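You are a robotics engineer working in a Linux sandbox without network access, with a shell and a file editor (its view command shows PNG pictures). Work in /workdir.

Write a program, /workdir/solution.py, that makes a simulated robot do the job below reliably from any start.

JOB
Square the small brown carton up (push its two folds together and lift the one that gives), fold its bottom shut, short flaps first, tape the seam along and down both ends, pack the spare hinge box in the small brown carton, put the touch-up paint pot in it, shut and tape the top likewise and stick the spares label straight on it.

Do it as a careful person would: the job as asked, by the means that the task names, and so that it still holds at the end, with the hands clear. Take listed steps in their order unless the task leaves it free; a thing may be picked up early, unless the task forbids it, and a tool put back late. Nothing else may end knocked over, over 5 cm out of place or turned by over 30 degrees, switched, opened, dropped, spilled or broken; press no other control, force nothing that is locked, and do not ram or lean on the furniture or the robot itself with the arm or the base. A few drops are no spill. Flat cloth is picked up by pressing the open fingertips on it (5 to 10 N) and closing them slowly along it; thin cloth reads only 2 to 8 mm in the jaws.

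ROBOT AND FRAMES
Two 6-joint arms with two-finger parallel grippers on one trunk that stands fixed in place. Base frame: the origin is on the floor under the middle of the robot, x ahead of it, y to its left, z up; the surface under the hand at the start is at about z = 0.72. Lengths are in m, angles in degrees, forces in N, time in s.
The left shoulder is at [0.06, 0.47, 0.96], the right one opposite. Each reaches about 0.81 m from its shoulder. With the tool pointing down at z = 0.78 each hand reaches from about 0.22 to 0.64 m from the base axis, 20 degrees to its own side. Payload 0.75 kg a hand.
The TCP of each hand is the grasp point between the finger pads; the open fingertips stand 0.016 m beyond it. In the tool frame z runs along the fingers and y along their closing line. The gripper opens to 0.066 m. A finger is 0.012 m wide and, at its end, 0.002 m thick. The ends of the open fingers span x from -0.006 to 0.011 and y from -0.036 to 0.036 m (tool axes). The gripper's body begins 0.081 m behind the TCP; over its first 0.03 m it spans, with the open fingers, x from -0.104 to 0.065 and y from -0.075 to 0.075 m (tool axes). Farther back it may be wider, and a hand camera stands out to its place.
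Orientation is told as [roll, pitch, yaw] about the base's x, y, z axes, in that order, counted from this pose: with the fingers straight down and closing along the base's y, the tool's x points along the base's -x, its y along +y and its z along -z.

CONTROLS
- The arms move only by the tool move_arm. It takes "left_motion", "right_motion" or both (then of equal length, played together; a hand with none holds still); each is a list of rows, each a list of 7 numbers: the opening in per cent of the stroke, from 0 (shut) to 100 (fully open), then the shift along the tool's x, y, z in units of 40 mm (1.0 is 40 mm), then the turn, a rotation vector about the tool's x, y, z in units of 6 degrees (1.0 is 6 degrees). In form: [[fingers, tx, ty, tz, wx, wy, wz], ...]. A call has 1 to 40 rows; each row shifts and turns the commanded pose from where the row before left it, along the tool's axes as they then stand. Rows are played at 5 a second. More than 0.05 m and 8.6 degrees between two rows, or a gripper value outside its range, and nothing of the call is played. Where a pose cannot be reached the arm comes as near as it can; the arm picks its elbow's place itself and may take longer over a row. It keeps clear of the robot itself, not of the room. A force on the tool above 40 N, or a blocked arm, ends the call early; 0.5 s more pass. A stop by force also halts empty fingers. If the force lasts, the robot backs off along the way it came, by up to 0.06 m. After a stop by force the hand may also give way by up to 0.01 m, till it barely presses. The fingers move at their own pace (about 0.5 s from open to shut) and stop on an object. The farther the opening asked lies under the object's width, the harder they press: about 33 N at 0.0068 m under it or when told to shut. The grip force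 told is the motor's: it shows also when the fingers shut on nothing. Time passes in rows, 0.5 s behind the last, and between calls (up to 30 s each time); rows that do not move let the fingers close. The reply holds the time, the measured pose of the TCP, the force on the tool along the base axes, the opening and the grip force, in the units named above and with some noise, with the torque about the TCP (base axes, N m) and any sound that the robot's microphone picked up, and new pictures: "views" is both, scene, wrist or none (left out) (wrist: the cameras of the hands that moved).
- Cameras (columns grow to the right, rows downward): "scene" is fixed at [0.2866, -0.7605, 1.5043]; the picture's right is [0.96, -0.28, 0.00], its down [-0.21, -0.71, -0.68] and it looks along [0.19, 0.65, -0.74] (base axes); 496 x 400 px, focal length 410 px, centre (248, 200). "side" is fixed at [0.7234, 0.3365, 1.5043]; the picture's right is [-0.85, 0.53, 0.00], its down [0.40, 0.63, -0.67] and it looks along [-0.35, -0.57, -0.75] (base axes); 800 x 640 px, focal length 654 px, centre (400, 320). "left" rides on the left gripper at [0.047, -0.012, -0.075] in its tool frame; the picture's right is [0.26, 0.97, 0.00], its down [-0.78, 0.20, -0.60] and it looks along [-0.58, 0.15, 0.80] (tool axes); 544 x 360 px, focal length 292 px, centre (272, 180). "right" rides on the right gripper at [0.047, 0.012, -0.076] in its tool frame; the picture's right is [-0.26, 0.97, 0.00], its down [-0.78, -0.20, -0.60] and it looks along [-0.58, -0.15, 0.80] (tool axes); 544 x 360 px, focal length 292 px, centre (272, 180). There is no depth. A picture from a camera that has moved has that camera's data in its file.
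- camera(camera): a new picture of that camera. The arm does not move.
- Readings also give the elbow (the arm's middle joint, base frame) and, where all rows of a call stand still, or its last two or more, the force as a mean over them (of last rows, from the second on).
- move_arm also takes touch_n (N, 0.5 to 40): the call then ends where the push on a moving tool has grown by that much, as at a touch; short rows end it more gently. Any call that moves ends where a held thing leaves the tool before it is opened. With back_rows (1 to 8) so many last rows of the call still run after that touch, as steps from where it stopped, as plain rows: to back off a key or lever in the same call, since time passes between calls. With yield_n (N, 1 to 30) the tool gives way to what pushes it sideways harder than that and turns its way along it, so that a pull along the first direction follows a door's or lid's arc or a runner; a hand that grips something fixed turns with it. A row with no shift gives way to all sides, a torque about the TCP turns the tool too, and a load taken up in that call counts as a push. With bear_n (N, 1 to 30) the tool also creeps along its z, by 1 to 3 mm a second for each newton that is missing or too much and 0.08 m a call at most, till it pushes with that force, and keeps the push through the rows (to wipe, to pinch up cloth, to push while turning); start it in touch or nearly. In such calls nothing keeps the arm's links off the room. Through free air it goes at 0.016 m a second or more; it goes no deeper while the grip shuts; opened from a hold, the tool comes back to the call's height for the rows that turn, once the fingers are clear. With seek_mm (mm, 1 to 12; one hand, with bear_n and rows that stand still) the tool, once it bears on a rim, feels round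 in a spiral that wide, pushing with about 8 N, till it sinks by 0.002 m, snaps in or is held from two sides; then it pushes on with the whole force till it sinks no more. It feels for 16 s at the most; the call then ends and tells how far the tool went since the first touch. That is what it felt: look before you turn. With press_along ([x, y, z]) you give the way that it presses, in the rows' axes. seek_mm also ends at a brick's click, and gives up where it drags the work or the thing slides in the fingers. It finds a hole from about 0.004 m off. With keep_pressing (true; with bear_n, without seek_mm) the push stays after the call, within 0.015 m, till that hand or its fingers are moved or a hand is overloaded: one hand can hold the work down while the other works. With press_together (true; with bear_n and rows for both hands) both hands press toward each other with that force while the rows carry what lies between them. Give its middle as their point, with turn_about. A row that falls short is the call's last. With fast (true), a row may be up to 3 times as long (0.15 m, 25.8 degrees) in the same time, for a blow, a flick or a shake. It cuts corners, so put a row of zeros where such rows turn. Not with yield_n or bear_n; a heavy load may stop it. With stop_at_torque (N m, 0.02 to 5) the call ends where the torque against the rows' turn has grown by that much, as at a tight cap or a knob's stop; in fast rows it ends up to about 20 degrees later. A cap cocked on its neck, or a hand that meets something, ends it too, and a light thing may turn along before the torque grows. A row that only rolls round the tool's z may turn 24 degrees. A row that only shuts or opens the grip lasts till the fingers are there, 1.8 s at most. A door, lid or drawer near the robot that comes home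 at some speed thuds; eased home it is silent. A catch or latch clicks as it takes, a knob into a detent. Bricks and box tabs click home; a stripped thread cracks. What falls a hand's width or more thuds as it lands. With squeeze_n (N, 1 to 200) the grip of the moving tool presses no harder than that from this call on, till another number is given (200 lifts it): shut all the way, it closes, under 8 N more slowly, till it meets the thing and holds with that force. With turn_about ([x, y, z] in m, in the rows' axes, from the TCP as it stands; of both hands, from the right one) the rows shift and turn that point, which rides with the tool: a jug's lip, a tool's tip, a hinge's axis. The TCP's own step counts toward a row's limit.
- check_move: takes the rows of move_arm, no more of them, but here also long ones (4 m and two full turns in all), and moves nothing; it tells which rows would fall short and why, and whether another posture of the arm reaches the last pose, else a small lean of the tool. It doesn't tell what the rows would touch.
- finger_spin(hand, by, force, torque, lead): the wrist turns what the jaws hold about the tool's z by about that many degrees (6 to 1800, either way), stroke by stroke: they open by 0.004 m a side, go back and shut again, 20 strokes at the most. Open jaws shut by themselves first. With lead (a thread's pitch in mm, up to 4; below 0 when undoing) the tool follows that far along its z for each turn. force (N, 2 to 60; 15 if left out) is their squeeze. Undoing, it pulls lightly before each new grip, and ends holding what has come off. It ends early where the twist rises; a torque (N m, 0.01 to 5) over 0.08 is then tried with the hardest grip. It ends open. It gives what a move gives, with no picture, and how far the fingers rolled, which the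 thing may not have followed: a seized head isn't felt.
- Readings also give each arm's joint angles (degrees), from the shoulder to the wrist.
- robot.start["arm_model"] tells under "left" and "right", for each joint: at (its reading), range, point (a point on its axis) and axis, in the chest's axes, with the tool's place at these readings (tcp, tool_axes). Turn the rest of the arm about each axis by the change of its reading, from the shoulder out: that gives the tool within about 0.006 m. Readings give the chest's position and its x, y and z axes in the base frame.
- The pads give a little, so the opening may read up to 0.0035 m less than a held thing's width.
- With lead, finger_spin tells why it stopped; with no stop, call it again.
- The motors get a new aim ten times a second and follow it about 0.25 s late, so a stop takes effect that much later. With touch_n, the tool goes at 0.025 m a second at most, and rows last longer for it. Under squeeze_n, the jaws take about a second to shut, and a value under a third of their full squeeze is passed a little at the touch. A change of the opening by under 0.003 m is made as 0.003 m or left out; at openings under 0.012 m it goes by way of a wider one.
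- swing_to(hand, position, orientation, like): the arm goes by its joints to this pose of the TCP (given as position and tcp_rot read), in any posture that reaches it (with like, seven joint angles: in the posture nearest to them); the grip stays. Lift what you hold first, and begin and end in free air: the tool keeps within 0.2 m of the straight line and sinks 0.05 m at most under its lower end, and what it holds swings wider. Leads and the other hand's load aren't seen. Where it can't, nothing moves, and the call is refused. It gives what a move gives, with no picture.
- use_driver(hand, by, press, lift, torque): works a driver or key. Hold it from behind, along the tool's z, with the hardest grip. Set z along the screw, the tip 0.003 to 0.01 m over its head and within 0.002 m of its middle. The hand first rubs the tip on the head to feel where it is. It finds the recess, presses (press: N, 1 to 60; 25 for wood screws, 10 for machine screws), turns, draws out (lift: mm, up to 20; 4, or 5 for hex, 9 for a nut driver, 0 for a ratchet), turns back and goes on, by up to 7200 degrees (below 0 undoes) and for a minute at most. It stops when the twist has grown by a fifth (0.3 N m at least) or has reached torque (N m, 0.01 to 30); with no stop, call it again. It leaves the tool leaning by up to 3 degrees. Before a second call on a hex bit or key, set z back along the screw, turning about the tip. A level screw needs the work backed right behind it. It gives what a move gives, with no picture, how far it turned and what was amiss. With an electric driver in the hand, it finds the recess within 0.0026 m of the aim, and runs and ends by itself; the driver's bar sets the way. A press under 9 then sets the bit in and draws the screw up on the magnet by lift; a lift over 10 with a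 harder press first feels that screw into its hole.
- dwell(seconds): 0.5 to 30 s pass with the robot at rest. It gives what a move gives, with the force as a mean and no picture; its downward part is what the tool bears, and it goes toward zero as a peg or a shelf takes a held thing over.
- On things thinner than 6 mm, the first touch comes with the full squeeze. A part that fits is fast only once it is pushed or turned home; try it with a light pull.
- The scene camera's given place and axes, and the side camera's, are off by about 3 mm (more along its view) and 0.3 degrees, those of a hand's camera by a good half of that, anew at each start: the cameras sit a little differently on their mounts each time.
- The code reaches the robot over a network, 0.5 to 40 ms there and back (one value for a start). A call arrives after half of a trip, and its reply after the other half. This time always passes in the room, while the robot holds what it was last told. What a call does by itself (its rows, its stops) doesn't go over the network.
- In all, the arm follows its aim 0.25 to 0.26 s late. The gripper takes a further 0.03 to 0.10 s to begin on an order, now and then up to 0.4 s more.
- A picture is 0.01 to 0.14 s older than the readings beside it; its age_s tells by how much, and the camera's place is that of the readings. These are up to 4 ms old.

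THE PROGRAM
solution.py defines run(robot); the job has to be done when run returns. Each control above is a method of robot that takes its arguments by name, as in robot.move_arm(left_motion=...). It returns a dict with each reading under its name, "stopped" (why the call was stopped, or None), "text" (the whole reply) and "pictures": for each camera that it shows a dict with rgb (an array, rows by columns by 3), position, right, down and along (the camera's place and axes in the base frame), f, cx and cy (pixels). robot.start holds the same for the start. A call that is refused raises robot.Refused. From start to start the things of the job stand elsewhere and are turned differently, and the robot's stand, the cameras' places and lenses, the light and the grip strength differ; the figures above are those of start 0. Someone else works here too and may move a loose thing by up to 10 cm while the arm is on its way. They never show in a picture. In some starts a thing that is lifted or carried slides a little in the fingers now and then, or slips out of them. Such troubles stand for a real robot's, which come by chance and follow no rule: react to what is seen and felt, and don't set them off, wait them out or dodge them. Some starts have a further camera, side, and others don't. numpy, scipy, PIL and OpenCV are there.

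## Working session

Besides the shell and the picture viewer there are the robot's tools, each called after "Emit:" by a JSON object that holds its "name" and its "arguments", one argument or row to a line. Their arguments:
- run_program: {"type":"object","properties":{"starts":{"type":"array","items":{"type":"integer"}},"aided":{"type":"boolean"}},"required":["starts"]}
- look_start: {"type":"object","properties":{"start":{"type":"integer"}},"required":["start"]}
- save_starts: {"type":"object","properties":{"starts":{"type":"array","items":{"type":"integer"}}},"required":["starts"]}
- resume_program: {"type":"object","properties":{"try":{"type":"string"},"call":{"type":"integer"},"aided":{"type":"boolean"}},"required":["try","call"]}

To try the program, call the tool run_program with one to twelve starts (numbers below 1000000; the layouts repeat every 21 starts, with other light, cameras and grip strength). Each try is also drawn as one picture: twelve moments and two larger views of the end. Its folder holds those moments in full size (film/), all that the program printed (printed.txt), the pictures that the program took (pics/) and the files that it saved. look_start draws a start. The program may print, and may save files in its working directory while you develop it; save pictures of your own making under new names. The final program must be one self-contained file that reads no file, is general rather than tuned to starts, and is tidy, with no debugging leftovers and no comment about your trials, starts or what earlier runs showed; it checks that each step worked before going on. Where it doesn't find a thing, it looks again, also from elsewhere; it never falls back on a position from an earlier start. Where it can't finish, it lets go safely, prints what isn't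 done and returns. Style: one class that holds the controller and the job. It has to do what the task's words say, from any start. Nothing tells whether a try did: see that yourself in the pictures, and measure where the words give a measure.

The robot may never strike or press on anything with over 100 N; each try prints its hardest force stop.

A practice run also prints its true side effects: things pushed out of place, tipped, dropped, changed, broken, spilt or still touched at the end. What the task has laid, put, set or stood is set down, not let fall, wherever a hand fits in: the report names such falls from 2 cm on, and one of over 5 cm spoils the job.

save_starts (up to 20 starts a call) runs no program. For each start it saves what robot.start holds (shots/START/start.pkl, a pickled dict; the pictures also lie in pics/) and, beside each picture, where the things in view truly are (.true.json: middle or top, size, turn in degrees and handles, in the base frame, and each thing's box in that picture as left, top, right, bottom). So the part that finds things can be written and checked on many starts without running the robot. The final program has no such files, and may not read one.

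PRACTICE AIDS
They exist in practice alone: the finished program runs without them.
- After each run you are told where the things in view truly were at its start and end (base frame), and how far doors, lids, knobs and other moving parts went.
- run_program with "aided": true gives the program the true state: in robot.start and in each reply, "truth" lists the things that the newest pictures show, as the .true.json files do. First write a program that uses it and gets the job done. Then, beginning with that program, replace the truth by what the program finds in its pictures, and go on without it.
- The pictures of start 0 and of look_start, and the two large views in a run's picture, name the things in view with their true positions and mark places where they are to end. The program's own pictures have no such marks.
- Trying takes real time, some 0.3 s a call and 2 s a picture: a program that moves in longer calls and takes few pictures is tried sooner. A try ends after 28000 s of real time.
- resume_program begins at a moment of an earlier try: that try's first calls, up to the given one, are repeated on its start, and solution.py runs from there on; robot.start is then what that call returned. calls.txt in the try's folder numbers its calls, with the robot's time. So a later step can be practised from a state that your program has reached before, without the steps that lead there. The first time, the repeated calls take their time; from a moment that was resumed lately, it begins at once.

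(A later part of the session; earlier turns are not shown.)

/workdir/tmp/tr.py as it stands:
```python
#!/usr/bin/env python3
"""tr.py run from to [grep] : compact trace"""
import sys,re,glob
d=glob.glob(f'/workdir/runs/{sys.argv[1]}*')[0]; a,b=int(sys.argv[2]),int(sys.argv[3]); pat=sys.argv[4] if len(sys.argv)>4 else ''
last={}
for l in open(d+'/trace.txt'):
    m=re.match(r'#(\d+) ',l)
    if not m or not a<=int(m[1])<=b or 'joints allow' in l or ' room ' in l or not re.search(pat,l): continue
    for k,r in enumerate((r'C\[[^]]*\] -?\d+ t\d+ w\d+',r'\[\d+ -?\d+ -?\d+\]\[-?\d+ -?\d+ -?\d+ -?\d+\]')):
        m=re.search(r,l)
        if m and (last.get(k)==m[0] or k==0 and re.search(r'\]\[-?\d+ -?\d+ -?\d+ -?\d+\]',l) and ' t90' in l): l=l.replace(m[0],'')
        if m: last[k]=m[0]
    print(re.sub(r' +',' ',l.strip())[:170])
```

Emit:
{"name": "run_program", "arguments": {
  "starts": [1024,1025,1026,1027,1028,2016,2017,2018],
  "aided": true
}}

```text
start 1024: the program ran to its end; ended at 1208 s after 635 calls; force stops 1, the hardest at 41 N; side effects: none; picture: runs/095_start1024/film.png
truly, at the start (base frame, m): small brown carton middle [0.391, -0.12, 0.722], turned -98.0 degrees; spare hinge box middle [0.395, -0.442, 0.741], turned -10.0 degrees; small brown carton inside top [0.347, -0.114, 0.808], turned -98.0 degrees; touch-up paint pot middle [0.55, -0.453, 0.748], turned -82.0 degrees; spares label middle [0.497, 0.126, 0.795], turned -90.0 degrees; small brown carton left bottom flap middle [0.307, -0.073, 0.729], turned to 0.0 degrees (shut 90.0, open 0.0); small brown carton left wall middle [0.396, -0.085, 0.729], turned to 2.0 degrees (shut 90.0, open 0.0); small brown carton back wall middle [0.369, -0.288, 0.732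], turned to 178.0 degrees (shut 90.0, open 0.0); small brown carton back bottom flap middle [0.276, -0.275, 0.732], turned to 0.0 degrees (shut 90.0, open 0.0); small brown carton front bottom flap middle [0.298, -0.107, 0.722], turned to 0.0 degrees (shut 90.0, open 0.0); small brown carton back top flap middle [0.462, -0.301, 0.732], turned to 0.0 degrees (shut 90.0, open 0.0); small brown carton left top flap middle [0.485, -0.097, 0.729], turned to 0.0 degrees (shut 90.0, open 0.0); label feeder middle [0.523, 0.126, 0.757], turned -90.0 degrees; small brown carton front top flap middle [0.484, -0.132, 0.722], turned to 0.0 degrees (shut 90.0, open 0.0); red tape gun middle [0.46, -0.583, 0.749], turned -8.0 degrees; carton leaflet middle [0.686, -0.183, 0.853], turned -97.0 degrees
truly, at the end (base frame, m): small brown carton middle [0.328, -0.161, 0.772], turned 147.0 degrees; spare hinge box middle [0.353, -0.123, 0.744], turned -123.0 degrees; small brown carton inside top [0.375, -0.089, 0.728], turned 147.0 degrees; touch-up paint pot middle [0.399, -0.048, 0.751], turned -71.0 degrees; spares label middle [0.395, -0.054, 0.825], turned -124.0 degrees; small brown carton front top flap middle [0.352, -0.125, 0.823], turned to 90.2 degrees (shut 90.0, open 0.0); small brown carton left top flap middle [0.438, -0.132, 0.818], turned to 91.6 degrees (shut 90.0, open 0.0)
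truly, parts that move: small brown carton left bottom flap turns from 90 (shut) to 0 (open) degrees: 0 at the start, 0 to 159.3 on the way, 92.5 at the end; small brown carton left wall turns from 90 (shut) to 0 (open) degrees: 2 at the start, 2 to 135 on the way, 88 at the end; small brown carton back wall turns from 90 (shut) to 0 (open) degrees: 178 at the start, 45 to 178 on the way, 92 at the end; small brown carton back bottom flap turns from 90 (shut) to 0 (open) degrees: 0 at the start, -2 to 90.4 on the way, 90 at the end; small brown carton front bottom flap turns from 90 (shut) to 0 (open) degrees: 0 at the start, -5.2 to 90.5 on the way, 90 at the end; small brown carton back top flap turns from 90 (shut) to 0 (open) degrees: 0 at the start, -1.5 to 90.4 on the way, 90.3 at the end; small brown carton left top flap turns from 90 (shut) to 0 (open) degrees: 0 at the start, -0.4 to 156 on the way, 91.6 at the end; small brown carton front top flap turns from 90 (shut) to 0 (open) degrees: 0 at the start, -0.6 to 90.3 on the way, 90.2 at the end
#25 all [-4 -3 0] box[-6 -2 -1] feeder[-2 -2 0] gun[-5 -1 -1] leaflet[-3 -4 0] pot[-6 -3 0]
#105 see stand_up:1624 [342 -76 1] 7 off [8 4 1] q [23 23] err [-17 3 1] 90 []
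#108 STOP pinch_and_turn:1576 stopped in row 2 (left hand): the force on the tool passed its limit at 41 N (the readings
#108 RECOVER ['stand_up:1627', 'pinch_and_turn:1576', 'move:1006', 'play:2371', 'play:987', 'take_stop:824'] C[368 -78 722] -89 t0 w87
Mishap: stopped in row 2 (left hand): the force on the tool passed its limit at 41 N (the readings are from after the stop); the commanded pose is now the measured one.
#140 see recover:2265 [365 -79 0] 86 off [23 -3 0] q [20 20 23] err [-3 -1 -1] 86 []
#253 gun in hand [-80 -25 -11] 50.9 true [-83 -28 -5] 50.5 roller err [-2 -3 5]
#357 still box 0.23 [-6 -3 -2]
#385 still pot 0.19 [-6 -4 0]
#385 RECOVER ['pack:2119', 'put_in:2141', 'grasp:2076'] C[362 -148 772] -175 t90 w88
Mishap: the pot has been moved.
#403 still pot 0.2 [-6 -4 0]
#521 gun in hand [-85 -26 -11] 50.6 true [-86 -27 -4] 50.1 roller err [-2 -2 5]
#629 label 0.4 0.32 [373 -87 -33][90 91 90 92] label[0 40 0] inhand[-168 89 232] y-124.0 t0
The carton is packed, taped and labelled.

start 1025: the program ran to its end; ended at 1274 s after 684 calls; force stops 0; side effects: none; picture: runs/095_start1025/film.png
truly, at the start (base frame, m): small brown carton middle [0.46, -0.055, 0.722], turned -90.0 degrees; spare hinge box middle [0.455, -0.417, 0.741], turned -151.0 degrees; small brown carton inside top [0.415, -0.055, 0.808], turned -90.0 degrees; touch-up paint pot middle [0.59, -0.41, 0.748], turned -90.0 degrees; spares label middle [0.544, 0.16, 0.795], turned -90.0 degrees; small brown carton left bottom flap middle [0.37, -0.02, 0.729], turned to 0.0 degrees (shut 90.0, open 0.0); small brown carton front bottom flap middle [0.366, -0.055, 0.722], turned to 0.0 degrees (shut 90.0, open 0.0); small brown carton left wall middle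 [0.46, -0.02, 0.729], turned to 2.0 degrees (shut 90.0, open 0.0); small brown carton left top flap middle [0.55, -0.02, 0.729], turned to 0.0 degrees (shut 90.0, open 0.0); label feeder middle [0.57, 0.16, 0.757], turned -90.0 degrees; small brown carton right bottom flap middle [0.37, -0.26, 0.725], turned to -0.0 degrees (shut 90.0, open 0.0); small brown carton back bottom flap middle [0.366, -0.225, 0.732], turned to 0.0 degrees (shut 90.0, open 0.0); small brown carton right wall middle [0.46, -0.26, 0.725], turned to 2.0 degrees (shut 90.0, open 0.0); small brown carton back wall middle [0.46, -0.225, 0.732], turned to 178.0 degrees (shut 90.0, open 0.0); small brown carton right top flap middle [0.55, -0.26, 0.725], turned to -0.0 degrees (shut 90.0, open 0.0); small brown carton back top flap middle [0.554, -0.225, 0.732], turned to 0.0 degrees (shut 90.0, open 0.0)
truly, at the end (base frame, m): small brown carton middle [0.341, -0.164, 0.772], turned 148.0 degrees; spare hinge box middle [0.367, -0.122, 0.744], turned -122.0 degrees; small brown carton inside top [0.387, -0.09, 0.728], turned 148.0 degrees; touch-up paint pot middle [0.407, -0.052, 0.751], turned -78.0 degrees; spares label middle [0.405, -0.054, 0.825], turned -121.0 degrees; small brown carton front top flap middle [0.364, -0.127, 0.823], turned to 90.2 degrees (shut 90.0, open 0.0); small brown carton left top flap middle [0.45, -0.132, 0.819], turned to 90.3 degrees (shut 90.0, open 0.0)
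truly, parts that move: small brown carton left bottom flap turns from 90 (shut) to 0 (open) degrees: 0 at the start, 0 to 160.5 on the way, 90.5 at the end; small brown carton front bottom flap turns from 90 (shut) to 0 (open) degrees: 0 at the start, -3.3 to 90.5 on the way, 90 at the end; small brown carton left wall turns from 90 (shut) to 0 (open) degrees: 2 at the start, 2 to 135 on the way, 87.9 at the end; small brown carton left top flap turns from 90 (shut) to 0 (open) degrees: 0 at the start, -0.6 to 152.9 on the way, 90.3 at the end; small brown carton right bottom flap turns from 90 (shut) to 0 (open) degrees: -0 at the start, -0 to 160.2 on the way, 90.7 at the end; small brown carton back bottom flap turns from 90 (shut) to 0 (open) degrees: 0 at the start, -2.7 to 90.5 on the way, 90 at the end; small brown carton right wall turns from 90 (shut) to 0 (open) degrees: 2 at the start, 2 to 135 on the way, 87.9 at the end; small brown carton back wall turns from 90 (shut) to 0 (open) degrees: 178 at the start, 45 to 178 on the way, 92.1 at the end
#25 all [0 1 0] box[2 3 1] feeder[2 2 0] gun[1 5 0] leaflet[4 4 0] pot[2 3 0]
#229 gun in hand [-84 -25 -10] 51.5 true [-84 -27 -11] 50.9 roller err [0 -1 -2]
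#330 still box 0.16 [3 3 1]
#330 RECOVER ['pack:2119', 'put_in:2141', 'grasp:2076'] C[357 -175 772] 176 t90 w88
Mishap: the box has been moved.
#348 still box 0.18 [3 2 -1]
#377 still pot 0.24 [2 3 0]
#493 gun in hand [-86 -26 -11] 51.3 true [-86 -28 -11] 50.7 roller err [0 -2 -3]
#540 tape 0.1365 0.0
#540 tape 0.1585 0.01
#566 gun in hand [-83 -26 -9] 52.2 true [-83 -28 -10] 51.6 roller err [0 0 -3]
#678 label 0.0 0.34 [384 -88 -32][90 92 90 90] label[-1 40 0] inhand[-188 70 229] y-121.0 t0
The carton is packed, taped and labelled.

start 1026: the program ran to its end; ended at 1185 s after 622 calls; force stops 0; side effects: none; picture: runs/095_start1026/film.png
truly, at the start (base frame, m): spare hinge box middle [0.42, -0.46, 0.741], turned 0.0 degrees; small brown carton inside top [0.365, -0.105, 0.808], turned -90.0 degrees; touch-up paint pot middle [0.54, -0.46, 0.748], turned -90.0 degrees; spares label middle [0.494, 0.11, 0.795], turned -90.0 degrees; small brown carton right bottom flap middle [0.32, -0.31, 0.725], turned to -0.0 degrees (shut 90.0, open 0.0); small brown carton back bottom flap middle [0.316, -0.275, 0.732], turned to 0.0 degrees (shut 90.0, open 0.0); small brown carton right wall middle [0.41, -0.31, 0.725], turned to 2.0 degrees (shut 90.0, open 0.0); small brown carton left bottom flap middle [0.32, -0.07, 0.729], turned to 0.0 degrees (shut 90.0, open 0.0); small brown carton back wall middle [0.41, -0.275, 0.732], turned to 178.0 degrees (shut 90.0, open 0.0); small brown carton left wall middle [0.41, -0.07, 0.729], turned to 2.0 degrees (shut 90.0, open 0.0); small brown carton front bottom flap middle [0.316, -0.105, 0.722], turned to 0.0 degrees (shut 90.0, open 0.0); label feeder middle [0.52, 0.11, 0.757], turned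 -90.0 degrees; small brown carton right top flap middle [0.5, -0.31, 0.725], turned to -0.0 degrees (shut 90.0, open 0.0); small brown carton left top flap middle [0.5, -0.07, 0.729], turned to 0.0 degrees (shut 90.0, open 0.0); small brown carton back top flap middle [0.504, -0.275, 0.732], turned to 0.0 degrees (shut 90.0, open 0.0); red tape gun middle [0.421, -0.587, 0.749], turned 0.0 degrees
truly, at the end (base frame, m): small brown carton middle [0.343, -0.166, 0.772], turned 148.0 degrees; spare hinge box middle [0.369, -0.127, 0.744], turned -121.0 degrees; small brown carton inside top [0.389, -0.092, 0.728], turned 148.0 degrees; touch-up paint pot middle [0.408, -0.052, 0.751], turned -78.0 degrees; spares label middle [0.407, -0.052, 0.825], turned -122.0 degrees; small brown carton front top flap middle [0.365, -0.129, 0.823], turned to 90.3 degrees (shut 90.0, open 0.0); small brown carton left top flap middle [0.453, -0.134, 0.816], turned to 94.1 degrees (shut 90.0, open 0.0)
truly, parts that move: small brown carton right bottom flap turns from 90 (shut) to 0 (open) degrees: -0 at the start, -0 to 159.6 on the way, 90.2 at the end; small brown carton back bottom flap turns from 90 (shut) to 0 (open) degrees: 0 at the start, -2.4 to 90.5 on the way, 90 at the end; small brown carton right wall turns from 90 (shut) to 0 (open) degrees: 2 at the start, 2 to 135 on the way, 88.5 at the end; small brown carton left bottom flap turns from 90 (shut) to 0 (open) degrees: 0 at the start, -0.3 to 160.5 on the way, 91.4 at the end; small brown carton back wall turns from 90 (shut) to 0 (open) degrees: 178 at the start, 45 to 178 on the way, 91.5 at the end; small brown carton left wall turns from 90 (shut) to 0 (open) degrees: 2 at the start, 2 to 135 on the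 way, 88.5 at the end; small brown carton front bottom flap turns from 90 (shut) to 0 (open) degrees: 0 at the start, -2.1 to 90.5 on the way, 90 at the end; small brown carton right top flap turns from 90 (shut) to 0 (open) degrees: -0 at the start, -0 to 155.9 on the way, 92.5 at the end
#25 all [-1 -3 0] box[0 -1 0] feeder[0 -1 0] gun[0 1 -1] leaflet[1 -1 0] pot[-1 -1 0]
#82 RECOVER ['square_up:1525', 'bend_square:1507', 'move:1006', 'by_lines:936'] C[344 -93 722] -89 t0 w90
Mishap: a pose is out of reach.
#93 see recover:2265 [372 -51 -17] 40 off [38 48 -17] q [8 30] err [-3 -2 0] 40 []
#155 see stand_up:1624 [377 -100 0] 88 off [42 0 0] q [16 21 24] err [0 -1 0] 88 []
#264 gun in hand [-82 -25 -12] 50.0 true [-84 -27 -8] 49.8 roller err [-3 -4 4]
#400 still pot 0.25 [-1 -1 0]
#510 gun in hand [-81 -25 -12] 50.0 true [-83 -27 -7] 50.2 roller err [-2 -2 5]
#616 label -0.1 0.4 [387 -91 -32][90 92 90 94] label[-4 44 0] inhand[-188 78 226] y-122.0 t0
The carton is packed, taped and labelled.

start 1027: the program ran to its end; ended at 1049 s after 557 calls; force stops 0; side effects: none; picture: runs/095_start1027/film.png
truly, at the start (base frame, m): small brown carton middle [0.41, -0.105, 0.722], turned -90.0 degrees; spare hinge box middle [0.42, -0.46, 0.741], turned 0.0 degrees; small brown carton inside top [0.365, -0.105, 0.808], turned -90.0 degrees; touch-up paint pot middle [0.54, -0.46, 0.748], turned -90.0 degrees; spares label middle [0.494, 0.11, 0.795], turned -90.0 degrees; small brown carton left bottom flap middle [0.32, -0.07, 0.729], turned to 0.0 degrees (shut 90.0, open 0.0); small brown carton left wall middle [0.41, -0.07, 0.729], turned to 2.0 degrees (shut 90.0, open 0.0); small brown carton front bottom flap middle [0.316,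 -0.105, 0.722], turned to 0.0 degrees (shut 90.0, open 0.0); label feeder middle [0.52, 0.11, 0.757], turned -90.0 degrees; small brown carton left top flap middle [0.5, -0.07, 0.729], turned to 0.0 degrees (shut 90.0, open 0.0); small brown carton front top flap middle [0.504, -0.105, 0.722], turned to 0.0 degrees (shut 90.0, open 0.0); small brown carton back bottom flap middle [0.316, -0.275, 0.732], turned to 0.0 degrees (shut 90.0, open 0.0); small brown carton back wall middle [0.41, -0.275, 0.732], turned to 178.0 degrees (shut 90.0, open 0.0); small brown carton right top flap middle [0.5, -0.31, 0.725], turned to -0.0 degrees (shut 90.0, open 0.0); red tape gun middle [0.421, -0.587, 0.749], turned 0.0 degrees; small brown carton back top flap middle [0.504, -0.275, 0.732], turned to 0.0 degrees (shut 90.0, open 0.0)
truly, at the end (base frame, m): small brown carton middle [0.34, -0.168, 0.772], turned 146.0 degrees; spare hinge box middle [0.365, -0.12, 0.744], turned -124.0 degrees; small brown carton inside top [0.389, -0.096, 0.728], turned 146.0 degrees; touch-up paint pot middle [0.411, -0.057, 0.751], turned -79.0 degrees; spares label middle [0.414, -0.058, 0.826], turned -124.0 degrees; small brown carton front top flap middle [0.364, -0.132, 0.823], turned to 90.2 degrees (shut 90.0, open 0.0); small brown carton left top flap middle [0.45, -0.14, 0.817], turned to 93.2 degrees (shut 90.0, open 0.0)
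truly, parts that move: small brown carton left bottom flap turns from 90 (shut) to 0 (open) degrees: 0 at the start, 0 to 159.4 on the way, 90.2 at the end; small brown carton left wall turns from 90 (shut) to 0 (open) degrees: 2 at the start, 2 to 135 on the way, 87.8 at the end; small brown carton front bottom flap turns from 90 (shut) to 0 (open) degrees: 0 at the start, -4.1 to 90.5 on the way, 90 at the end; small brown carton left top flap turns from 90 (shut) to 0 (open) degrees: 0 at the start, 0 to 156.2 on the way, 93.2 at the end; small brown carton front top flap turns from 90 (shut) to 0 (open) degrees: 0 at the start, 0 to 90.4 on the way, 90.2 at the end; small brown carton back bottom flap turns from 90 (shut) to 0 (open) degrees: 0 at the start, -1.7 to 90.4 on the way, 90 at the end; small brown carton back wall turns from 90 (shut) to 0 (open) degrees: 178 at the start, 45 to 178 on the way, 92.2 at the end; small brown carton right top flap turns from 90 (shut) to 0 (open) degrees: -0 at the start, -0 to 155.5 on the way, 94.8 at the end
#25 all [0 1 0] box[0 2 0] feeder[2 2 0] gun[0 4 -1] leaflet[2 2 0] pot[0 2 0]
#214 gun in hand [-89 -24 -2] 53.7 true [-92 -26 0] 55.6 roller err [-3 -4 8]
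#313 still box 0.26 [1 2 0]
#444 gun in hand [-82 -25 -7] 51.2 true [-83 -25 -8] 51.0 roller err [0 0 -1]
#551 label 1.0 0.41 [386 -94 -34][90 95 90 93] label[2 45 1] inhand[-180 88 231] y-124.0 t0
The carton is packed, taped and labelled.

start 1028: the program ran to its end; ended at 1087 s after 586 calls; force stops 0; side effects: none; picture: runs/095_start1028/film.png
truly, at the start (base frame, m): small brown carton middle [0.41, -0.105, 0.722], turned -90.0 degrees; spare hinge box middle [0.42, -0.46, 0.741], turned 0.0 degrees; small brown carton inside top [0.365, -0.105, 0.808], turned -90.0 degrees; touch-up paint pot middle [0.54, -0.46, 0.748], turned -90.0 degrees; spares label middle [0.494, 0.11, 0.795], turned -90.0 degrees; small brown carton left bottom flap middle [0.32, -0.07, 0.729], turned to 0.0 degrees (shut 90.0, open 0.0); small brown carton front bottom flap middle [0.316, -0.105, 0.722], turned to 0.0 degrees (shut 90.0, open 0.0); small brown carton left wall middle [0.41, -0.07, 0.729], turned to 2.0 degrees (shut 90.0, open 0.0); small brown carton right wall middle [0.41, -0.31, 0.725], turned to 2.0 degrees (shut 90.0, open 0.0); small brown carton back wall middle [0.41, -0.275, 0.732], turned to 178.0 degrees (shut 90.0, open 0.0); small brown carton right top flap middle [0.5, -0.31, 0.725], turned to -0.0 degrees (shut 90.0, open 0.0); small brown carton right bottom flap middle [0.32, -0.31, 0.725], turned to -0.0 degrees (shut 90.0, open 0.0); red tape gun middle [0.421, -0.587, 0.749], turned 0.0 degrees; small brown carton back top flap middle [0.504, -0.275, 0.732], turned to 0.0 degrees (shut 90.0, open 0.0); small brown carton left top flap middle [0.5, -0.07, 0.729], turned to 0.0 degrees (shut 90.0, open 0.0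); small brown carton back bottom flap middle [0.316, -0.275, 0.732], turned to 0.0 degrees (shut 90.0, open 0.0)
truly, at the end (base frame, m): small brown carton middle [0.339, -0.165, 0.772], turned 146.0 degrees; spare hinge box middle [0.365, -0.118, 0.744], turned -124.0 degrees; small brown carton inside top [0.388, -0.093, 0.728], turned 146.0 degrees; touch-up paint pot middle [0.409, -0.062, 0.751], turned -80.0 degrees; spares label middle [0.409, -0.056, 0.825], turned -125.0 degrees; small brown carton front top flap middle [0.363, -0.129, 0.823], turned to 90.2 degrees (shut 90.0, open 0.0); small brown carton left top flap middle [0.45, -0.137, 0.818], turned to 92.0 degrees (shut 90.0, open 0.0)
truly, parts that move: small brown carton left bottom flap turns from 90 (shut) to 0 (open) degrees: 0 at the start, 0 to 158.7 on the way, 91.9 at the end; small brown carton front bottom flap turns from 90 (shut) to 0 (open) degrees: 0 at the start, -1.8 to 90.5 on the way, 90 at the end; small brown carton left wall turns from 90 (shut) to 0 (open) degrees: 2 at the start, 2 to 135 on the way, 88.2 at the end; small brown carton right wall turns from 90 (shut) to 0 (open) degrees: 2 at the start, 2 to 135 on the way, 88.2 at the end; small brown carton back wall turns from 90 (shut) to 0 (open) degrees: 178 at the start, 45 to 178 on the way, 91.8 at the end; small brown carton right top flap turns from 90 (shut) to 0 (open) degrees: -0 at the start, -0 to 157.7 on the way, 94.6 at the end; small brown carton right bottom flap turns from 90 (shut) to 0 (open) degrees: -0 at the start, -0.4 to 157.8 on the way, 90 at the end; small brown carton back top flap turns from 90 (shut) to 0 (open) degrees: 0 at the start, -2.3 to 90.4 on the way, 90.4 at the end
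#25 all [-1 -1 0] box[1 1 0] feeder[0 0 0] gun[1 2 0] leaflet[2 1 0] pot[1 1 0]
#215 gun in hand [-80 -28 -8] 51.7 true [-81 -29 -6] 51.6 roller err [0 -1 2]
#350 still pot 0.22 [1 1 0]
#350 RECOVER ['pack:2119', 'put_in:2141', 'grasp:2076'] C[355 -172 772] -176 t90 w88
Mishap: the pot has been moved.
#368 still pot 0.23 [2 1 0]
#473 gun in hand [-82 -28 -6] 52.9 true [-82 -29 -4] 52.9 roller err [-1 -2 2]
#580 label -1.1 0.37 [385 -92 -34][90 95 90 92] label[-1 43 0] inhand[-187 67 226] y-125.0 t0
The carton is packed, taped and labelled.

start 2016: the program ran to its end; ended at 1057 s after 564 calls; force stops 0; side effects: none; picture: runs/095_start2016/film.png
truly, at the start (base frame, m): small brown carton middle [0.407, -0.115, 0.722], turned -96.0 degrees; spare hinge box middle [0.418, -0.448, 0.741], turned 14.0 degrees; small brown carton inside top [0.363, -0.11, 0.808], turned -96.0 degrees; touch-up paint pot middle [0.558, -0.436, 0.748], turned -112.0 degrees; spares label middle [0.467, 0.099, 0.795], turned -81.0 degrees; small brown carton left bottom flap middle [0.322, -0.07, 0.729], turned to 0.0 degrees (shut 90.0, open 0.0); small brown carton left wall middle [0.411, -0.08, 0.729], turned to 2.0 degrees (shut 90.0, open 0.0); label feeder middle [0.493, 0.104, 0.757], turned -81.0 degrees; small brown carton front bottom flap middle [0.314, -0.105, 0.722], turned to 0.0 degrees (shut 90.0, open 0.0); small brown carton back wall middle [0.389, -0.284, 0.732], turned to 178.0 degrees (shut 90.0, open 0.0); small brown carton back bottom flap middle [0.296, -0.274, 0.732], turned to 0.0 degrees (shut 90.0, open 0.0); small brown carton back top flap middle [0.482, -0.294, 0.732], turned to 0.0 degrees (shut 90.0, open 0.0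); small brown carton left top flap middle [0.5, -0.089, 0.729], turned to 0.0 degrees (shut 90.0, open 0.0); small brown carton front top flap middle [0.501, -0.125, 0.722], turned to 0.0 degrees (shut 90.0, open 0.0); red tape gun middle [0.461, -0.593, 0.749], turned -10.0 degrees; carton leaflet middle [0.76, -0.253, 0.853], turned -83.0 degrees
truly, at the end (base frame, m): small brown carton middle [0.344, -0.165, 0.772], turned 143.0 degrees; spare hinge box middle [0.374, -0.129, 0.744], turned -127.0 degrees; small brown carton inside top [0.396, -0.096, 0.728], turned 143.0 degrees; touch-up paint pot middle [0.417, -0.062, 0.751], turned -106.0 degrees; spares label middle [0.42, -0.063, 0.825], turned -128.0 degrees; small brown carton front top flap middle [0.37, -0.131, 0.823], turned to 90.2 degrees (shut 90.0, open 0.0); small brown carton left top flap middle [0.456, -0.143, 0.817], turned to 92.7 degrees (shut 90.0, open 0.0)
truly, parts that move: small brown carton left bottom flap turns from 90 (shut) to 0 (open) degrees: 0 at the start, 0 to 157.4 on the way, 91.5 at the end; small brown carton left wall turns from 90 (shut) to 0 (open) degrees: 2 at the start, 2 to 135 on the way, 87.8 at the end; small brown carton front bottom flap turns from 90 (shut) to 0 (open) degrees: 0 at the start, 0 to 90.4 on the way, 90 at the end; small brown carton back wall turns from 90 (shut) to 0 (open) degrees: 178 at the start, 45 to 178 on the way, 92.2 at the end; small brown carton back bottom flap turns from 90 (shut) to 0 (open) degrees: 0 at the start, 0 to 90.3 on the way, 90 at the end; small brown carton back top flap turns from 90 (shut) to 0 (open) degrees: 0 at the start, -1.9 to 90.4 on the way, 90.4 at the end; small brown carton left top flap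 turns from 90 (shut) to 0 (open) degrees: 0 at the start, -0.7 to 157.7 on the way, 92.7 at the end; small brown carton front top flap turns from 90 (shut) to 0 (open) degrees: 0 at the start, -0.8 to 90.4 on the way, 90.2 at the end
#25 all [3 -1 0] box[2 1 0] feeder[5 -1 -1] gun[3 2 -1] leaflet[5 1 0] pot[2 -1 0]
#215 gun in hand [-81 -27 -8] 47.9 true [-81 -27 -6] 49.0 roller err [0 -1 6]
#348 still pot 0.23 [3 -1 0]
#458 gun in hand [-80 -27 -7] 39.5 true [-79 -27 -5] 39.8 roller err [2 2 3]
#558 label -0.5 0.32 [394 -94 -37][90 95 90 93] label[2 40 0] inhand[-178 76 237] y-128.0 t0
The carton is packed, taped and labelled.

start 2017: the program ran to its end; ended at 1052 s after 587 calls; force stops 0; side effects: none; picture: runs/095_start2017/film.png
truly, at the start (base frame, m): spare hinge box middle [0.399, -0.408, 0.741], turned -171.0 degrees; small brown carton inside top [0.358, 0.013, 0.808], turned -100.0 degrees; touch-up paint pot middle [0.533, -0.387, 0.748], turned -106.0 degrees; spares label middle [0.528, 0.165, 0.795], turned -92.0 degrees; small brown carton left bottom flap middle [0.32, 0.056, 0.729], turned to 0.0 degrees (shut 90.0, open 0.0); small brown carton back wall middle [0.371, -0.162, 0.732], turned to 178.0 degrees (shut 90.0, open 0.0); small brown carton front bottom flap middle [0.31, 0.022, 0.722], turned to 0.0 degrees (shut 90.0, open 0.0); small brown carton back bottom flap middle [0.279, -0.145, 0.732], turned to 0.0 degrees (shut 90.0, open 0.0); small brown carton back top flap middle [0.464, -0.179, 0.732], turned to 0.0 degrees (shut 90.0, open 0.0); small brown carton right top flap middle [0.453, -0.213, 0.725], turned to -0.0 degrees (shut 90.0, open 0.0); small brown carton left wall middle [0.408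, 0.04, 0.729], turned to 2.0 degrees (shut 90.0, open 0.0); small brown carton left top flap middle [0.497, 0.024, 0.729], turned to 0.0 degrees (shut 90.0, open 0.0); small brown carton front top flap middle [0.494, -0.012, 0.722], turned to 0.0 degrees (shut 90.0, open 0.0); label feeder middle [0.554, 0.165, 0.757], turned -92.0 degrees; carton leaflet middle [0.689, -0.128, 0.853], turned -88.0 degrees
truly, at the end (base frame, m): small brown carton middle [0.327, -0.162, 0.772], turned 146.0 degrees; spare hinge box middle [0.348, -0.119, 0.744], turned 55.0 degrees; small brown carton inside top [0.375, -0.09, 0.728], turned 146.0 degrees; touch-up paint pot middle [0.399, -0.051, 0.751], turned -94.0 degrees; spares label middle [0.393, -0.053, 0.825], turned -123.0 degrees; small brown carton front top flap middle [0.351, -0.126, 0.823], turned to 90.3 degrees (shut 90.0, open 0.0); small brown carton left top flap middle [0.439, -0.133, 0.816], turned to 93.6 degrees (shut 90.0, open 0.0); red tape gun middle [0.43, -0.549, 0.749], turned 9.0 degrees
truly, parts that move: small brown carton left bottom flap turns from 90 (shut) to 0 (open) degrees: 0 at the start, 0 to 160.4 on the way, 91.7 at the end; small brown carton back wall turns from 90 (shut) to 0 (open) degrees: 178 at the start, 45 to 178 on the way, 91.5 at the end; small brown carton front bottom flap turns from 90 (shut) to 0 (open) degrees: 0 at the start, -3.2 to 90.5 on the way, 90 at the end; small brown carton back bottom flap turns from 90 (shut) to 0 (open) degrees: 0 at the start, -2.9 to 90.4 on the way, 90 at the end; small brown carton back top flap turns from 90 (shut) to 0 (open) degrees: 0 at the start, -1.5 to 90.4 on the way, 90.3 at the end; small brown carton right top flap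 turns from 90 (shut) to 0 (open) degrees: -0 at the start, -0 to 155.8 on the way, 90.9 at the end; small brown carton left wall turns from 90 (shut) to 0 (open) degrees: 2 at the start, 2 to 135 on the way, 88.5 at the end; small brown carton left top flap turns from 90 (shut) to 0 (open) degrees: 0 at the start, 0 to 155.9 on the way, 93.6 at the end
#25 all [1 1 0] box[3 1 0] feeder[2 2 1] gun[3 2 -1] leaflet[3 3 0] pot[2 3 0]
#216 gun in hand [-84 -25 -7] 40.0 true [-82 -24 -7] 42.0 roller err [1 0 6]
#346 still pot 0.22 [2 3 0]
#346 RECOVER ['pack:2119', 'put_in:2141', 'grasp:2076'] C[338 -174 772] 174 t90 w88
Mishap: the pot has been moved.
#364 still pot 0.2 [3 3 0]
#479 gun in hand [-82 -24 -4] 39.3 true [-79 -24 -5] 39.3 roller err [3 1 -2]
#581 label -1.0 0.3 [374 -88 -34][90 91 90 94] label[-3 40 0] inhand[-182 73 230] y-123.0 t0
The carton is packed, taped and labelled.

start 2018: the program ran to its end; ended at 1057 s after 573 calls; force stops 0; side effects: none; picture: runs/095_start2018/film.png
truly, at the start (base frame, m): small brown carton middle [0.425, -0.112, 0.722], turned -84.0 degrees; spare hinge box middle [0.476, -0.432, 0.741], turned 1.0 degrees; small brown carton inside top [0.38, -0.116, 0.808], turned -84.0 degrees; touch-up paint pot middle [0.567, -0.426, 0.748], turned -100.0 degrees; spares label middle [0.535, 0.168, 0.795], turned -101.0 degrees; small brown carton left bottom flap middle [0.332, -0.086, 0.729], turned to 0.0 degrees (shut 90.0, open 0.0); small brown carton left wall middle [0.421, -0.077, 0.729], turned to 2.0 degrees (shut 90.0, open 0.0); small brown carton back bottom flap middle [0.349, -0.291, 0.732], turned to 0.0 degrees (shut 90.0, open 0.0); small brown carton back wall middle [0.442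, -0.281, 0.732], turned to 178.0 degrees (shut 90.0, open 0.0); small brown carton front bottom flap middle [0.331, -0.122, 0.722], turned to 0.0 degrees (shut 90.0, open 0.0); small brown carton left top flap middle [0.511, -0.068, 0.729], turned to 0.0 degrees (shut 90.0, open 0.0); small brown carton back top flap middle [0.536, -0.271, 0.732], turned to 0.0 degrees (shut 90.0, open 0.0); label feeder middle [0.56, 0.163, 0.757], turned -101.0 degrees; small brown carton front top flap middle [0.518, -0.102, 0.722], turned to 0.0 degrees (shut 90.0, open 0.0); red tape gun middle [0.573, -0.568, 0.749], turned 1.0 degrees; orange t-shirt middle [0.427, -0.747, 0.764], its own corners (two of the hem, then the upper outer ends) [[0.333, -0.755, 0.723], [0.437, -0.729, 0.722], [0.346, -0.876, 0.732], [0.358, -0.688, 0.721]], the middle of its top edge [0.537, -0.779, 0.725], 12% lying open
truly, at the end (base frame, m): small brown carton middle [0.342, -0.169, 0.772], turned 146.0 degrees; spare hinge box middle [0.373, -0.125, 0.744], turned -124.0 degrees; small brown carton inside top [0.391, -0.097, 0.728], turned 146.0 degrees; touch-up paint pot middle [0.417, -0.056, 0.751], turned -89.0 degrees; spares label middle [0.412, -0.061, 0.825], turned -124.0 degrees; small brown carton front top flap middle [0.367, -0.133, 0.823], turned to 90.2 degrees (shut 90.0, open 0.0); small brown carton left top flap middle [0.453, -0.14, 0.818], turned to 91.4 degrees (shut 90.0, open 0.0)
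truly, parts that move: small brown carton left bottom flap turns from 90 (shut) to 0 (open) degrees: 0 at the start, 0 to 159.7 on the way, 90.2 at the end; small brown carton left wall turns from 90 (shut) to 0 (open) degrees: 2 at the start, 2 to 135 on the way, 87.8 at the end; small brown carton back bottom flap turns from 90 (shut) to 0 (open) degrees: 0 at the start, -2.3 to 90.4 on the way, 90 at the end; small brown carton back wall turns from 90 (shut) to 0 (open) degrees: 178 at the start, 45 to 178 on the way, 92.2 at the end; small brown carton front bottom flap turns from 90 (shut) to 0 (open) degrees: 0 at the start, 0 to 90.4 on the way, 90 at the end; small brown carton left top flap turns from 90 (shut) to 0 (open) degrees: 0 at the start, -0.6 to 155.6 on the way, 91.4 at the end; small brown carton back top flap turns from 90 (shut) to 0 (open) degrees: 0 at the start, -1.2 to 90.4 on the way, 90.4 at the end; small brown carton front top flap turns from 90 (shut) to 0 (open) degrees: 0 at the start, -0.4 to 90.3 on the way, 90.2 at the end
#25 all [2 0 0] box[2 1 -1] feeder[2 1 -1] gun[3 2 -1] leaflet[5 1 -1] pot[2 0 0]
#202 gun in hand [-79 -27 -9] 50.7 true [-79 -29 -10] 50.3 roller err [0 -2 -2]
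#454 gun in hand [-79 -26 -10] 50.8 true [-81 -29 -9] 49.6 roller err [-2 -2 -4]
#567 label 0.5 0.32 [388 -95 -34][90 95 90 91] label[1 42 0] inhand[-183 57 232] y-124.0 t0
The carton is packed, taped and labelled.
```

```bash
cd /workdir; tmp/tr.py 095_start1024 90 142; echo; tmp/tr.py 095_start1026 64 94; tmp/tr.py 095_start1026 118 157; sed -n 1505,1508p runs/095_start1026/solution.py
```

```text
#90 square_up:1530 C[358 -161 722] -93 t0 w91 L[2 -2 -1][-6 10 -6]
#91 square_up:1530 R[0 -1 5][1 0 -5]
#94 see square_up:1530 [354 -161 -4] 90 off [-2 -3 0] q [27 27] err [-4 0 0] 91 []
#94 STEP stand_up t=187
#95 slide:1549 R[1 2 0][1 -1 3]
#96 slide:1549 L[-2 3 -1][1 -1 2]
#97 slide:1550 L[-1 2 -1][-4 5 4] R[1 -1 0][-4 -1 5]
#98 slide:1551 C[358 -160 722] -93 t0 w91 L[-2 -1 1][-4 7 4] R[0 2 1][-3 -2 3]
#99 slide:1552 C[360 -79 722] -90 t0 w90 L[-4 -2 0][7 -5 -6] R[1 1 0][-4 -5 3]
#100 slide:1553 L[-1 0 -2][6 -5 -6] R[-1 0 1][5 2 -6]
#101 stand_up:1624 L[1 -1 0][-4 8 -6]
#102 stand_up:1624 R[0 -4 1][2 0 -5]
#105 see stand_up:1624 [342 -76 1] 7 off [8 4 1] q [23 23] err [-17 3 1] 90 []
#106 pinch_and_turn:1575 C[367 -78 722] -89 t0 w89 L[-25 -19 39][-7 -3 32]
#107 pinch_and_turn:1575 C[368 -78 722] -89 t0 w89 R[0 0 -3][2 -1 2]
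#108 STOP pinch_and_turn:1576 stopped in row 2 (left hand): the force on the tool passed its limit at 41 N (the readings
#108 pinch_and_turn:1576 C[368 -78 722] -89 t0 w87 L[-25 -22 144][3 -5 0] R[0 -1 88][4 -1 -6]
#108 RECOVER ['stand_up:1627', 'pinch_and_turn:1576', 'move:1006', 'play:2371', 'play:987', 'take_stop:824']
#109 stay:1016 C[368 -78 722] -89 t0 w86 L[1 2 -1][0 -1 -4]
#110 back_off:2252 L[1 2 -1][-1 0 -3]
#111 stay:1016 R[1 0 2][4 -1 -7]
#112 back_off:2252 R[0 0 2][3 -1 -7]
#113 recover:2265 L[3 0 4][2 -3 -4]
#115 recover:2265 R[-2 0 8][1 1 -4]
#120 look_around:1222 L[-2 -2 0][0 -1 -5]
#121 look_around:1222 R[1 0 0][-6 -8 -1]
#125 look_around:1222 L[-1 0 -1][-8 4 -2]
#126 look_around:1222 R[-1 1 1][-8 -9 -4]
#129 look_around:1222 R[0 4 1][8 5 2]
#132 look_around:1222 L[0 -2 1][-6 10 -2]
#133 look_around:1222 R[4 0 3][-9 -2 -4]
#136 look_around:1222 R[1 -1 1][8 -4 1]
#139 look_around:1222 R[3 -1 0][-10 4 -3]
#140 see recover:2265 [365 -79 0] 86 off [23 -3 0] q [20 20 23] err [-3 -1 -1] 86 []
#141 pinch_and_turn:1575 R[0 -2 -3][2 -1 1]
#142 pinch_and_turn:1575 L[1 0 -1][0 1 3]

#64 square_up:1530 C[336 -98 722] -90 t0 w15 R[1 -1 4][3 1 0]
#67 see square_up:1530 [334 -100 0] 16 off [4 -2 -1] q [30 30] err [-2 -2 0] 15 []
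#68 plant:1434 R[0 0 0][0 0 3]
#69 plant:1434 L[1 -1 -2][0 -1 2]
#71 plant:1434 L[-1 -2 -1][0 -1 1]
#72 plant:1436 L[1 1 0][-3 5 5] R[-2 0 0][1 1 4]
#73 plant:1437 R[0 -1 -2][5 -1 -3]
#74 plant:1437 R[1 0 2][6 -1 -6]
#75 plant:1437 R[0 1 0][0 0 2]
#76 plant:1438 L[1 0 1][-6 8 11] R[-2 1 -2][-1 -1 3]
#77 stay:1016 L[0 0 0][-1 1 7]
#78 bend_square:1497 C[340 -91 723] -89 t1 w90 R[5 -5 4][-10 -17 16]
#79 bend_square:1498 C[342 -93 723] -88 t1 w91 R[7 -7 2][-6 -12 18]
#80 bend_square:1499 C[342 -93 722] -88 t0 w91 L[-2 0 -3][4 -5 -7]
#81 bend_square:1505 C[343 -93 722] -89 t0 w91 L[2 2 1][-10 22 11]
#82 bend_square:1506 C[344 -93 722] -89 t0 w90 R[9 -6 2][-2 -11 1]
#82 RECOVER ['square_up:1525', 'bend_square:1507', 'move:1006', 'by_lines:936']
#83 stay:1016 C[345 -92 722] -90 t0 w90 L[3 2 0][-1 5 1]
#84 back_off:2256 C[340 -70 723] -90 t0 w84 L[-2 -1 -1][4 -6 -6]
#85 stay:1016 R[0 0 1][-5 -2 2]
#86 back_off:2252 R[0 0 1][-2 -2 0]
#87 recover:2265 C[371 -108 737] -99 t7 w100 L[28 33 -18][2 18 -5]
#89 recover:2265 C[380 -54 723] -104 t1 w74 L[1 0 -1][0 0 -5]
#90 recover:2265 C[375 -49 722] -107 t0 w40 R[2 1 2][2 1 -4]
#93 see recover:2265 [372 -51 -17] 40 off [38 48 -17] q [8 30] err [-3 -2 0] 40 []
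#94 plant:1434 R[1 1 -1][1 0 4]
#119 see square_up:1530 [361 -167 -18] 91 off [-12 -10 -1] q [27 27] err [-2 -2 0] 91 []
#119 STEP stand_up t=235
#120 slide:1549 C[363 -165 722] -108 t0 w91 R[1 1 -2][1 1 2]
#122 slide:1549 R[0 0 0][1 0 2]
#123 slide:1549 L[0 2 1][2 -2 4]
#124 slide:1550 L[-1 -1 1][-10 8 5] R[0 -1 -1][-4 0 5]
#125 slide:1551 C[362 -168 722] -109 t0 w89 L[-2 -3 0][-5 9 3] R[1 1 -1][-4 -4 3]
#126 slide:1552 C[377 -99 722] -91 t0 w88 L[-3 -2 0][6 -5 -6] R[0 1 0][-5 -3 3]
#127 slide:1553 L[-1 0 -1][6 -5 -6] R[-1 1 0][6 0 -6]
#128 stand_up:1624 L[1 -1 -1][-5 8 -5]
#129 stand_up:1624 R[1 -2 2][4 0 -2]
#131 stand_up:1624 R[0 3 2][0 2 -4]
#135 look_around:1222 L[1 0 -1][-7 6 -5]
#136 look_around:1222 R[2 0 0][-6 -6 -2]
#140 look_around:1222 L[1 -2 -1][-9 4 -3]
#141 look_around:1222 R[0 1 0][-9 -9 -4]
#144 look_around:1222 R[0 1 0][7 5 2]
#147 look_around:1222 L[1 -1 3][-4 7 -1]
#148 look_around:1222 R[0 -1 -1][-10 -2 -4]
#151 look_around:1222 R[0 2 1][8 -4 2]
#154 look_around:1222 R[1 1 0][-8 3 -2]
#155 see stand_up:1624 [377 -100 0] 88 off [42 0 0] q [16 21 24] err [0 -1 0] 88 []
#156 pinch_and_turn:1575 L[-2 2 1][1 -1 3]
#157 pinch_and_turn:1575 R[-1 -1 -2][2 -1 2]
            self.move(0.2, left=self.backstop(place, 0.003, 0.025), push=dict(left=-b * 3), rest=1)
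            self.move(push=dict(right=-Z * 2 + b * 2), rest=1)
            self.move(0.4, left=self.backstop(to, 0.003, 0.025), right=bending(to, 90))
            self.move(0.2, right=bending(to, 92), push=dict(right=-Z * 13 + b), rest=4)
```

```bash
cd /workdir && sed -n 1,150p src/e_fit.py
```

```text
# ------------------------------------------------------------------ fitting shapes to pictures

# A shape is (edges, panels): the segments that show as edges, and the parallelograms that may hide them.
TURNS = 12
CHANNELS = np.array([(1 / 3, 1 / 3, 1 / 3), (1.5, -1.5, 0), (0, 1, -1)], np.float32)


def edge_maps(view, level):
    """For each direction, how much more like a straight edge each pixel is than its surroundings.
    The picture is halved level times."""
    if ('edges', level) not in view:
        rgb, free = view['rgb'].astype(np.float32), cv2.erode(view['free'], np.ones((5, 5)))
        for _ in range(level):
            rgb, free = cv2.pyrDown(rgb), free[::2, ::2]
        smooth = cv2.GaussianBlur(cv2.transform(np.log(rgb + 20), CHANNELS), (0, 0), 0.6)
        gx, gy = cv2.Sobel(smooth, -1, 1, 0), cv2.Sobel(smooth, -1, 0, 1)
        v, u = np.mgrid[-5:6, -5:6]
        maps = []
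        for k in range(TURNS):
            c, s = float(cosd(180 * k / TURNS)), float(sind(180 * k / TURNS))
            streak = np.exp(-((u * c + v * s) / 3.8) ** 2 - ((v * c - u * s) / 0.8) ** 2)
            across = cv2.filter2D(gy * c - gx * s, -1, streak / streak.sum())
            maps.append(cv2.GaussianBlur(cv2.transform(across * across, np.ones((1, 3))), (0, 0), 1.2))
        strongest = np.max(maps, axis=0)
        scale = cv2.dilate(strongest, np.ones((5, 5))) + 8 * np.percentile(strongest[free > 0], 30) + 1e-4
        maps = [m / scale for m in maps]
        maps = np.array([(m - cv2.blur(m, (15, 15))) * free * 127 for m in maps]).astype(np.int8)
        view['edges', level] = np.pad(maps, ((0, 0), (1, 1), (1, 1))), np.pad(free, 1)
    return view['edges', level]


def pieces(edges, length):
    """The edges cut into pieces: their middles, and their spans from end to end."""
    spans = edges[:, 1] - edges[:, 0]
    counts = np.maximum(np.round(np.linalg.norm(spans, axis=1) / length), 1).astype(int)
    which = np.repeat(np.arange(len(edges)), counts)
    share = (np.arange(len(which)) - (np.cumsum(counts) - counts)[which] + 0.5) / counts[which]
    return edges[which, 0] + spans[which] * share[:, None], spans[which] / counts[which, None]


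def in_sight(eye, points, panels):
    """Which points no panel hides from an eye."""
    normals = np.cross(panels[:, 1], panels[:, 2])
    normals /= np.linalg.norm(normals, axis=1, keepdims=True)
    own_axes = np.linalg.inv(np.stack([panels[:, 1], panels[:, 2], normals], axis=1))
    start, ends = (eye - panels[:, :1]) @ own_axes, (points - panels[:, :1]) @ own_axes
    behind = (start[..., 2] * ends[..., 2] < 0) & (np.abs(ends[..., 2]) > 0.0015)
    hits = start + (ends - start) * (start[..., 2] / np.where(behind, start[..., 2] - ends[..., 2], 1))[..., None]
    return ~(behind & (np.abs(hits[..., :2] - 0.5).max(-1) < 0.5)).any(0)


def support(views, shape, shifts, blur):
    """How well the pictures show a shape's edges, within about blur metres, at each of some shifts;
    and how much of the edges is in view there."""
    edges, panels = shape
    scores, amounts = np.zeros(len(shifts)), np.zeros(len(shifts))
    for view in views:
        pixel = np.percentile(np.linalg.norm(edges - view['p'], axis=2), 20) / view['f']
        middles, spans = pieces(edges, max(8 * pixel, 1.5 * blur))
        seen = in_sight(view['p'], middles, panels) & ((middles - view['p']) @ view['R'][:, 2] > 0.03)
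        if not seen.any():
            continue
        points = middles[seen]
        runs = project(view, points + spans[seen] / 2) - project(view, points - spans[seen] / 2)
        turns = np.round(np.arctan2(runs[:, 1], runs[:, 0]) / np.pi * TURNS).astype(int) % TURNS
        weights = np.float32(np.minimum(np.hypot(*runs.T), 20))
        level = int(np.clip(np.round(np.log2(blur / pixel / 2.6)), 0, 3))
        maps, free = edge_maps(view, level)
        d = np.float32((points - view['p']) @ view['R']) + np.float32(shifts @ view['R'])[:, None]
        zoom = np.float32(view['f'] / 2 ** level) / np.maximum(d[..., 2], 0.01)
        u, v = (np.clip(d[..., k] * zoom + np.float32(view['c'][k] / 2 ** level + 1.5), 0, free.shape[1 - k] - 1)
                .astype(np.int32) for k in (0, 1))
        scores += maps[turns, v, u] @ weights / 127
        amounts += free[v, u] @ weights
    return scores, amounts


def fit(views, shape_of, guess, spans, steps, plane=(X, Y)):
    """The numbers within guess +- spans at which a shape fits the pictures best, and how well: 1 is perfect.
    The first two numbers shift the shape along the plane's axes."""
    def scan(centre, spans, steps):
        ranges = [np.arange(-round(span / step), round(span / step) + 1) * step for span, step in zip(spans, steps)]
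        shifts, found = np.array(list(itertools.product(*ranges[:2]))), []
        for rest in itertools.product(*ranges[2:]):
            scores, amounts = support(views, shape_of(centre + (0, 0, *rest)), shifts @ np.array(plane), steps[0])
            k = scores.argmax()
            found.append((scores[k], centre + (*shifts[k], *rest), scores[k] / (amounts[k] + 100)))
        return sorted(found, key=lambda one: -one[0])

    def refined(one, fractions):
        for fraction in fractions:
            one = scan(one[1], steps * fraction * (2, 2, *[1] * (len(steps) - 2)), steps * fraction)[0]
        return one

    steps, starts = np.array(steps, float), []
    for one in scan(np.array(guess, float), spans, steps):
        if len(starts) < 4 and all((np.abs(one[1] - other[1]) > 1.5 * steps).any() for other in starts):
            starts.append(one)
    best = max((refined(one, (1 / 2, 1 / 3)) for one in starts), key=lambda one: one[0])
    return refined(best, (1 / 4, 1 / 8, 1 / 8))[1:]


def rims(panels):
    """The four edges of each panel: the one at its corner and first side, the opposite one, and the two others."""
    corners = np.array([(1, 0, 0), (1, 1, 0), (1, 0, 1), (1, 1, 1)]) @ panels
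    return corners[:, [(0, 1), (2, 3), (0, 2), (1, 3)]]


def carton_shape(panels):
    """The walls' creases, the flaps' free edges but for a shut seam, and the creases of the flaps that are folded."""
    edges = rims(panels).reshape(4, 3, 4, 2, 3)
    walls, flaps = panels[::3], panels.reshape(4, 3, 3, 3)[:, 1:]
    folded = np.abs(np.einsum('ki,kfi->kf', walls[:, 2], flaps[:, :, 2])) < WALL * FLAP * cosd(20)
    seam = folded[0] & folded[2] & np.array([True, False, True, False])[:, None]
    showing = edges[:, 0, 2], edges[:, 1:, 2:].reshape(-1, 2, 3), edges[:, 1:, 1][~seam], edges[:, 1:, 0][folded]
    return np.vstack(showing), panels


def flap_fold(views, place, rim, flaps, shear, k):
    """How far the standing carton's upper flap k is folded in, and how well its edges show."""
    def trial(fold, blur):
        panels = standing_panels(place, rim, np.where(np.arange(4) == k, fold, flaps), shear)
        scores, amounts = support(views, (rims(panels[[3 * k + 2]])[0, 1:], panels), np.zeros((1, 3)), blur)
        return scores[0], fold, scores[0] / (amounts[0] + 100)
    rough = max(trial(fold, 0.005) for fold in range(-21, 140 if k % 2 else 100, 3))[1]
    return max(trial(fold, 0.002) for fold in range(rough - 3, rough + 4))[1:]


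def cuboid(middle, size):
    corner, sides = np.array(middle) - np.array(size) / 2, np.diag(size)
    panels = np.array([(corner + far * sides[k], sides[k - 1], sides[k - 2]) for k in range(3) for far in (0, 1)])
    return rims(panels)[:, :2].reshape(-1, 2, 3), panels


def drum(x, y, radius, *heights, n=24):
    """An upright cylinder with a circle at each of the heights."""
    ring = np.array([(x + radius * cosd(a), y + radius * sind(a), 0) for a in np.linspace(0, 360, n + 1)])
    low, high = Z * (min(heights) - 0.001), Z * max(heights)
    edges = [(a + Z * height, b + Z * height) for a, b in zip(ring, ring[1:]) for height in heights]
    ring = ring[::n // 12]
    panels = [(a + low, b - a, high - low) for a, b in zip(ring, ring[1:])]
    panels += [(a + high, b - a, c - a) for a, b, c in zip(ring, ring[1:], ring[7:])]
    return np.array(edges), np.array(panels)


def joined(*shapes):
    return tuple(np.vstack(parts) for parts in zip(*shapes))
```

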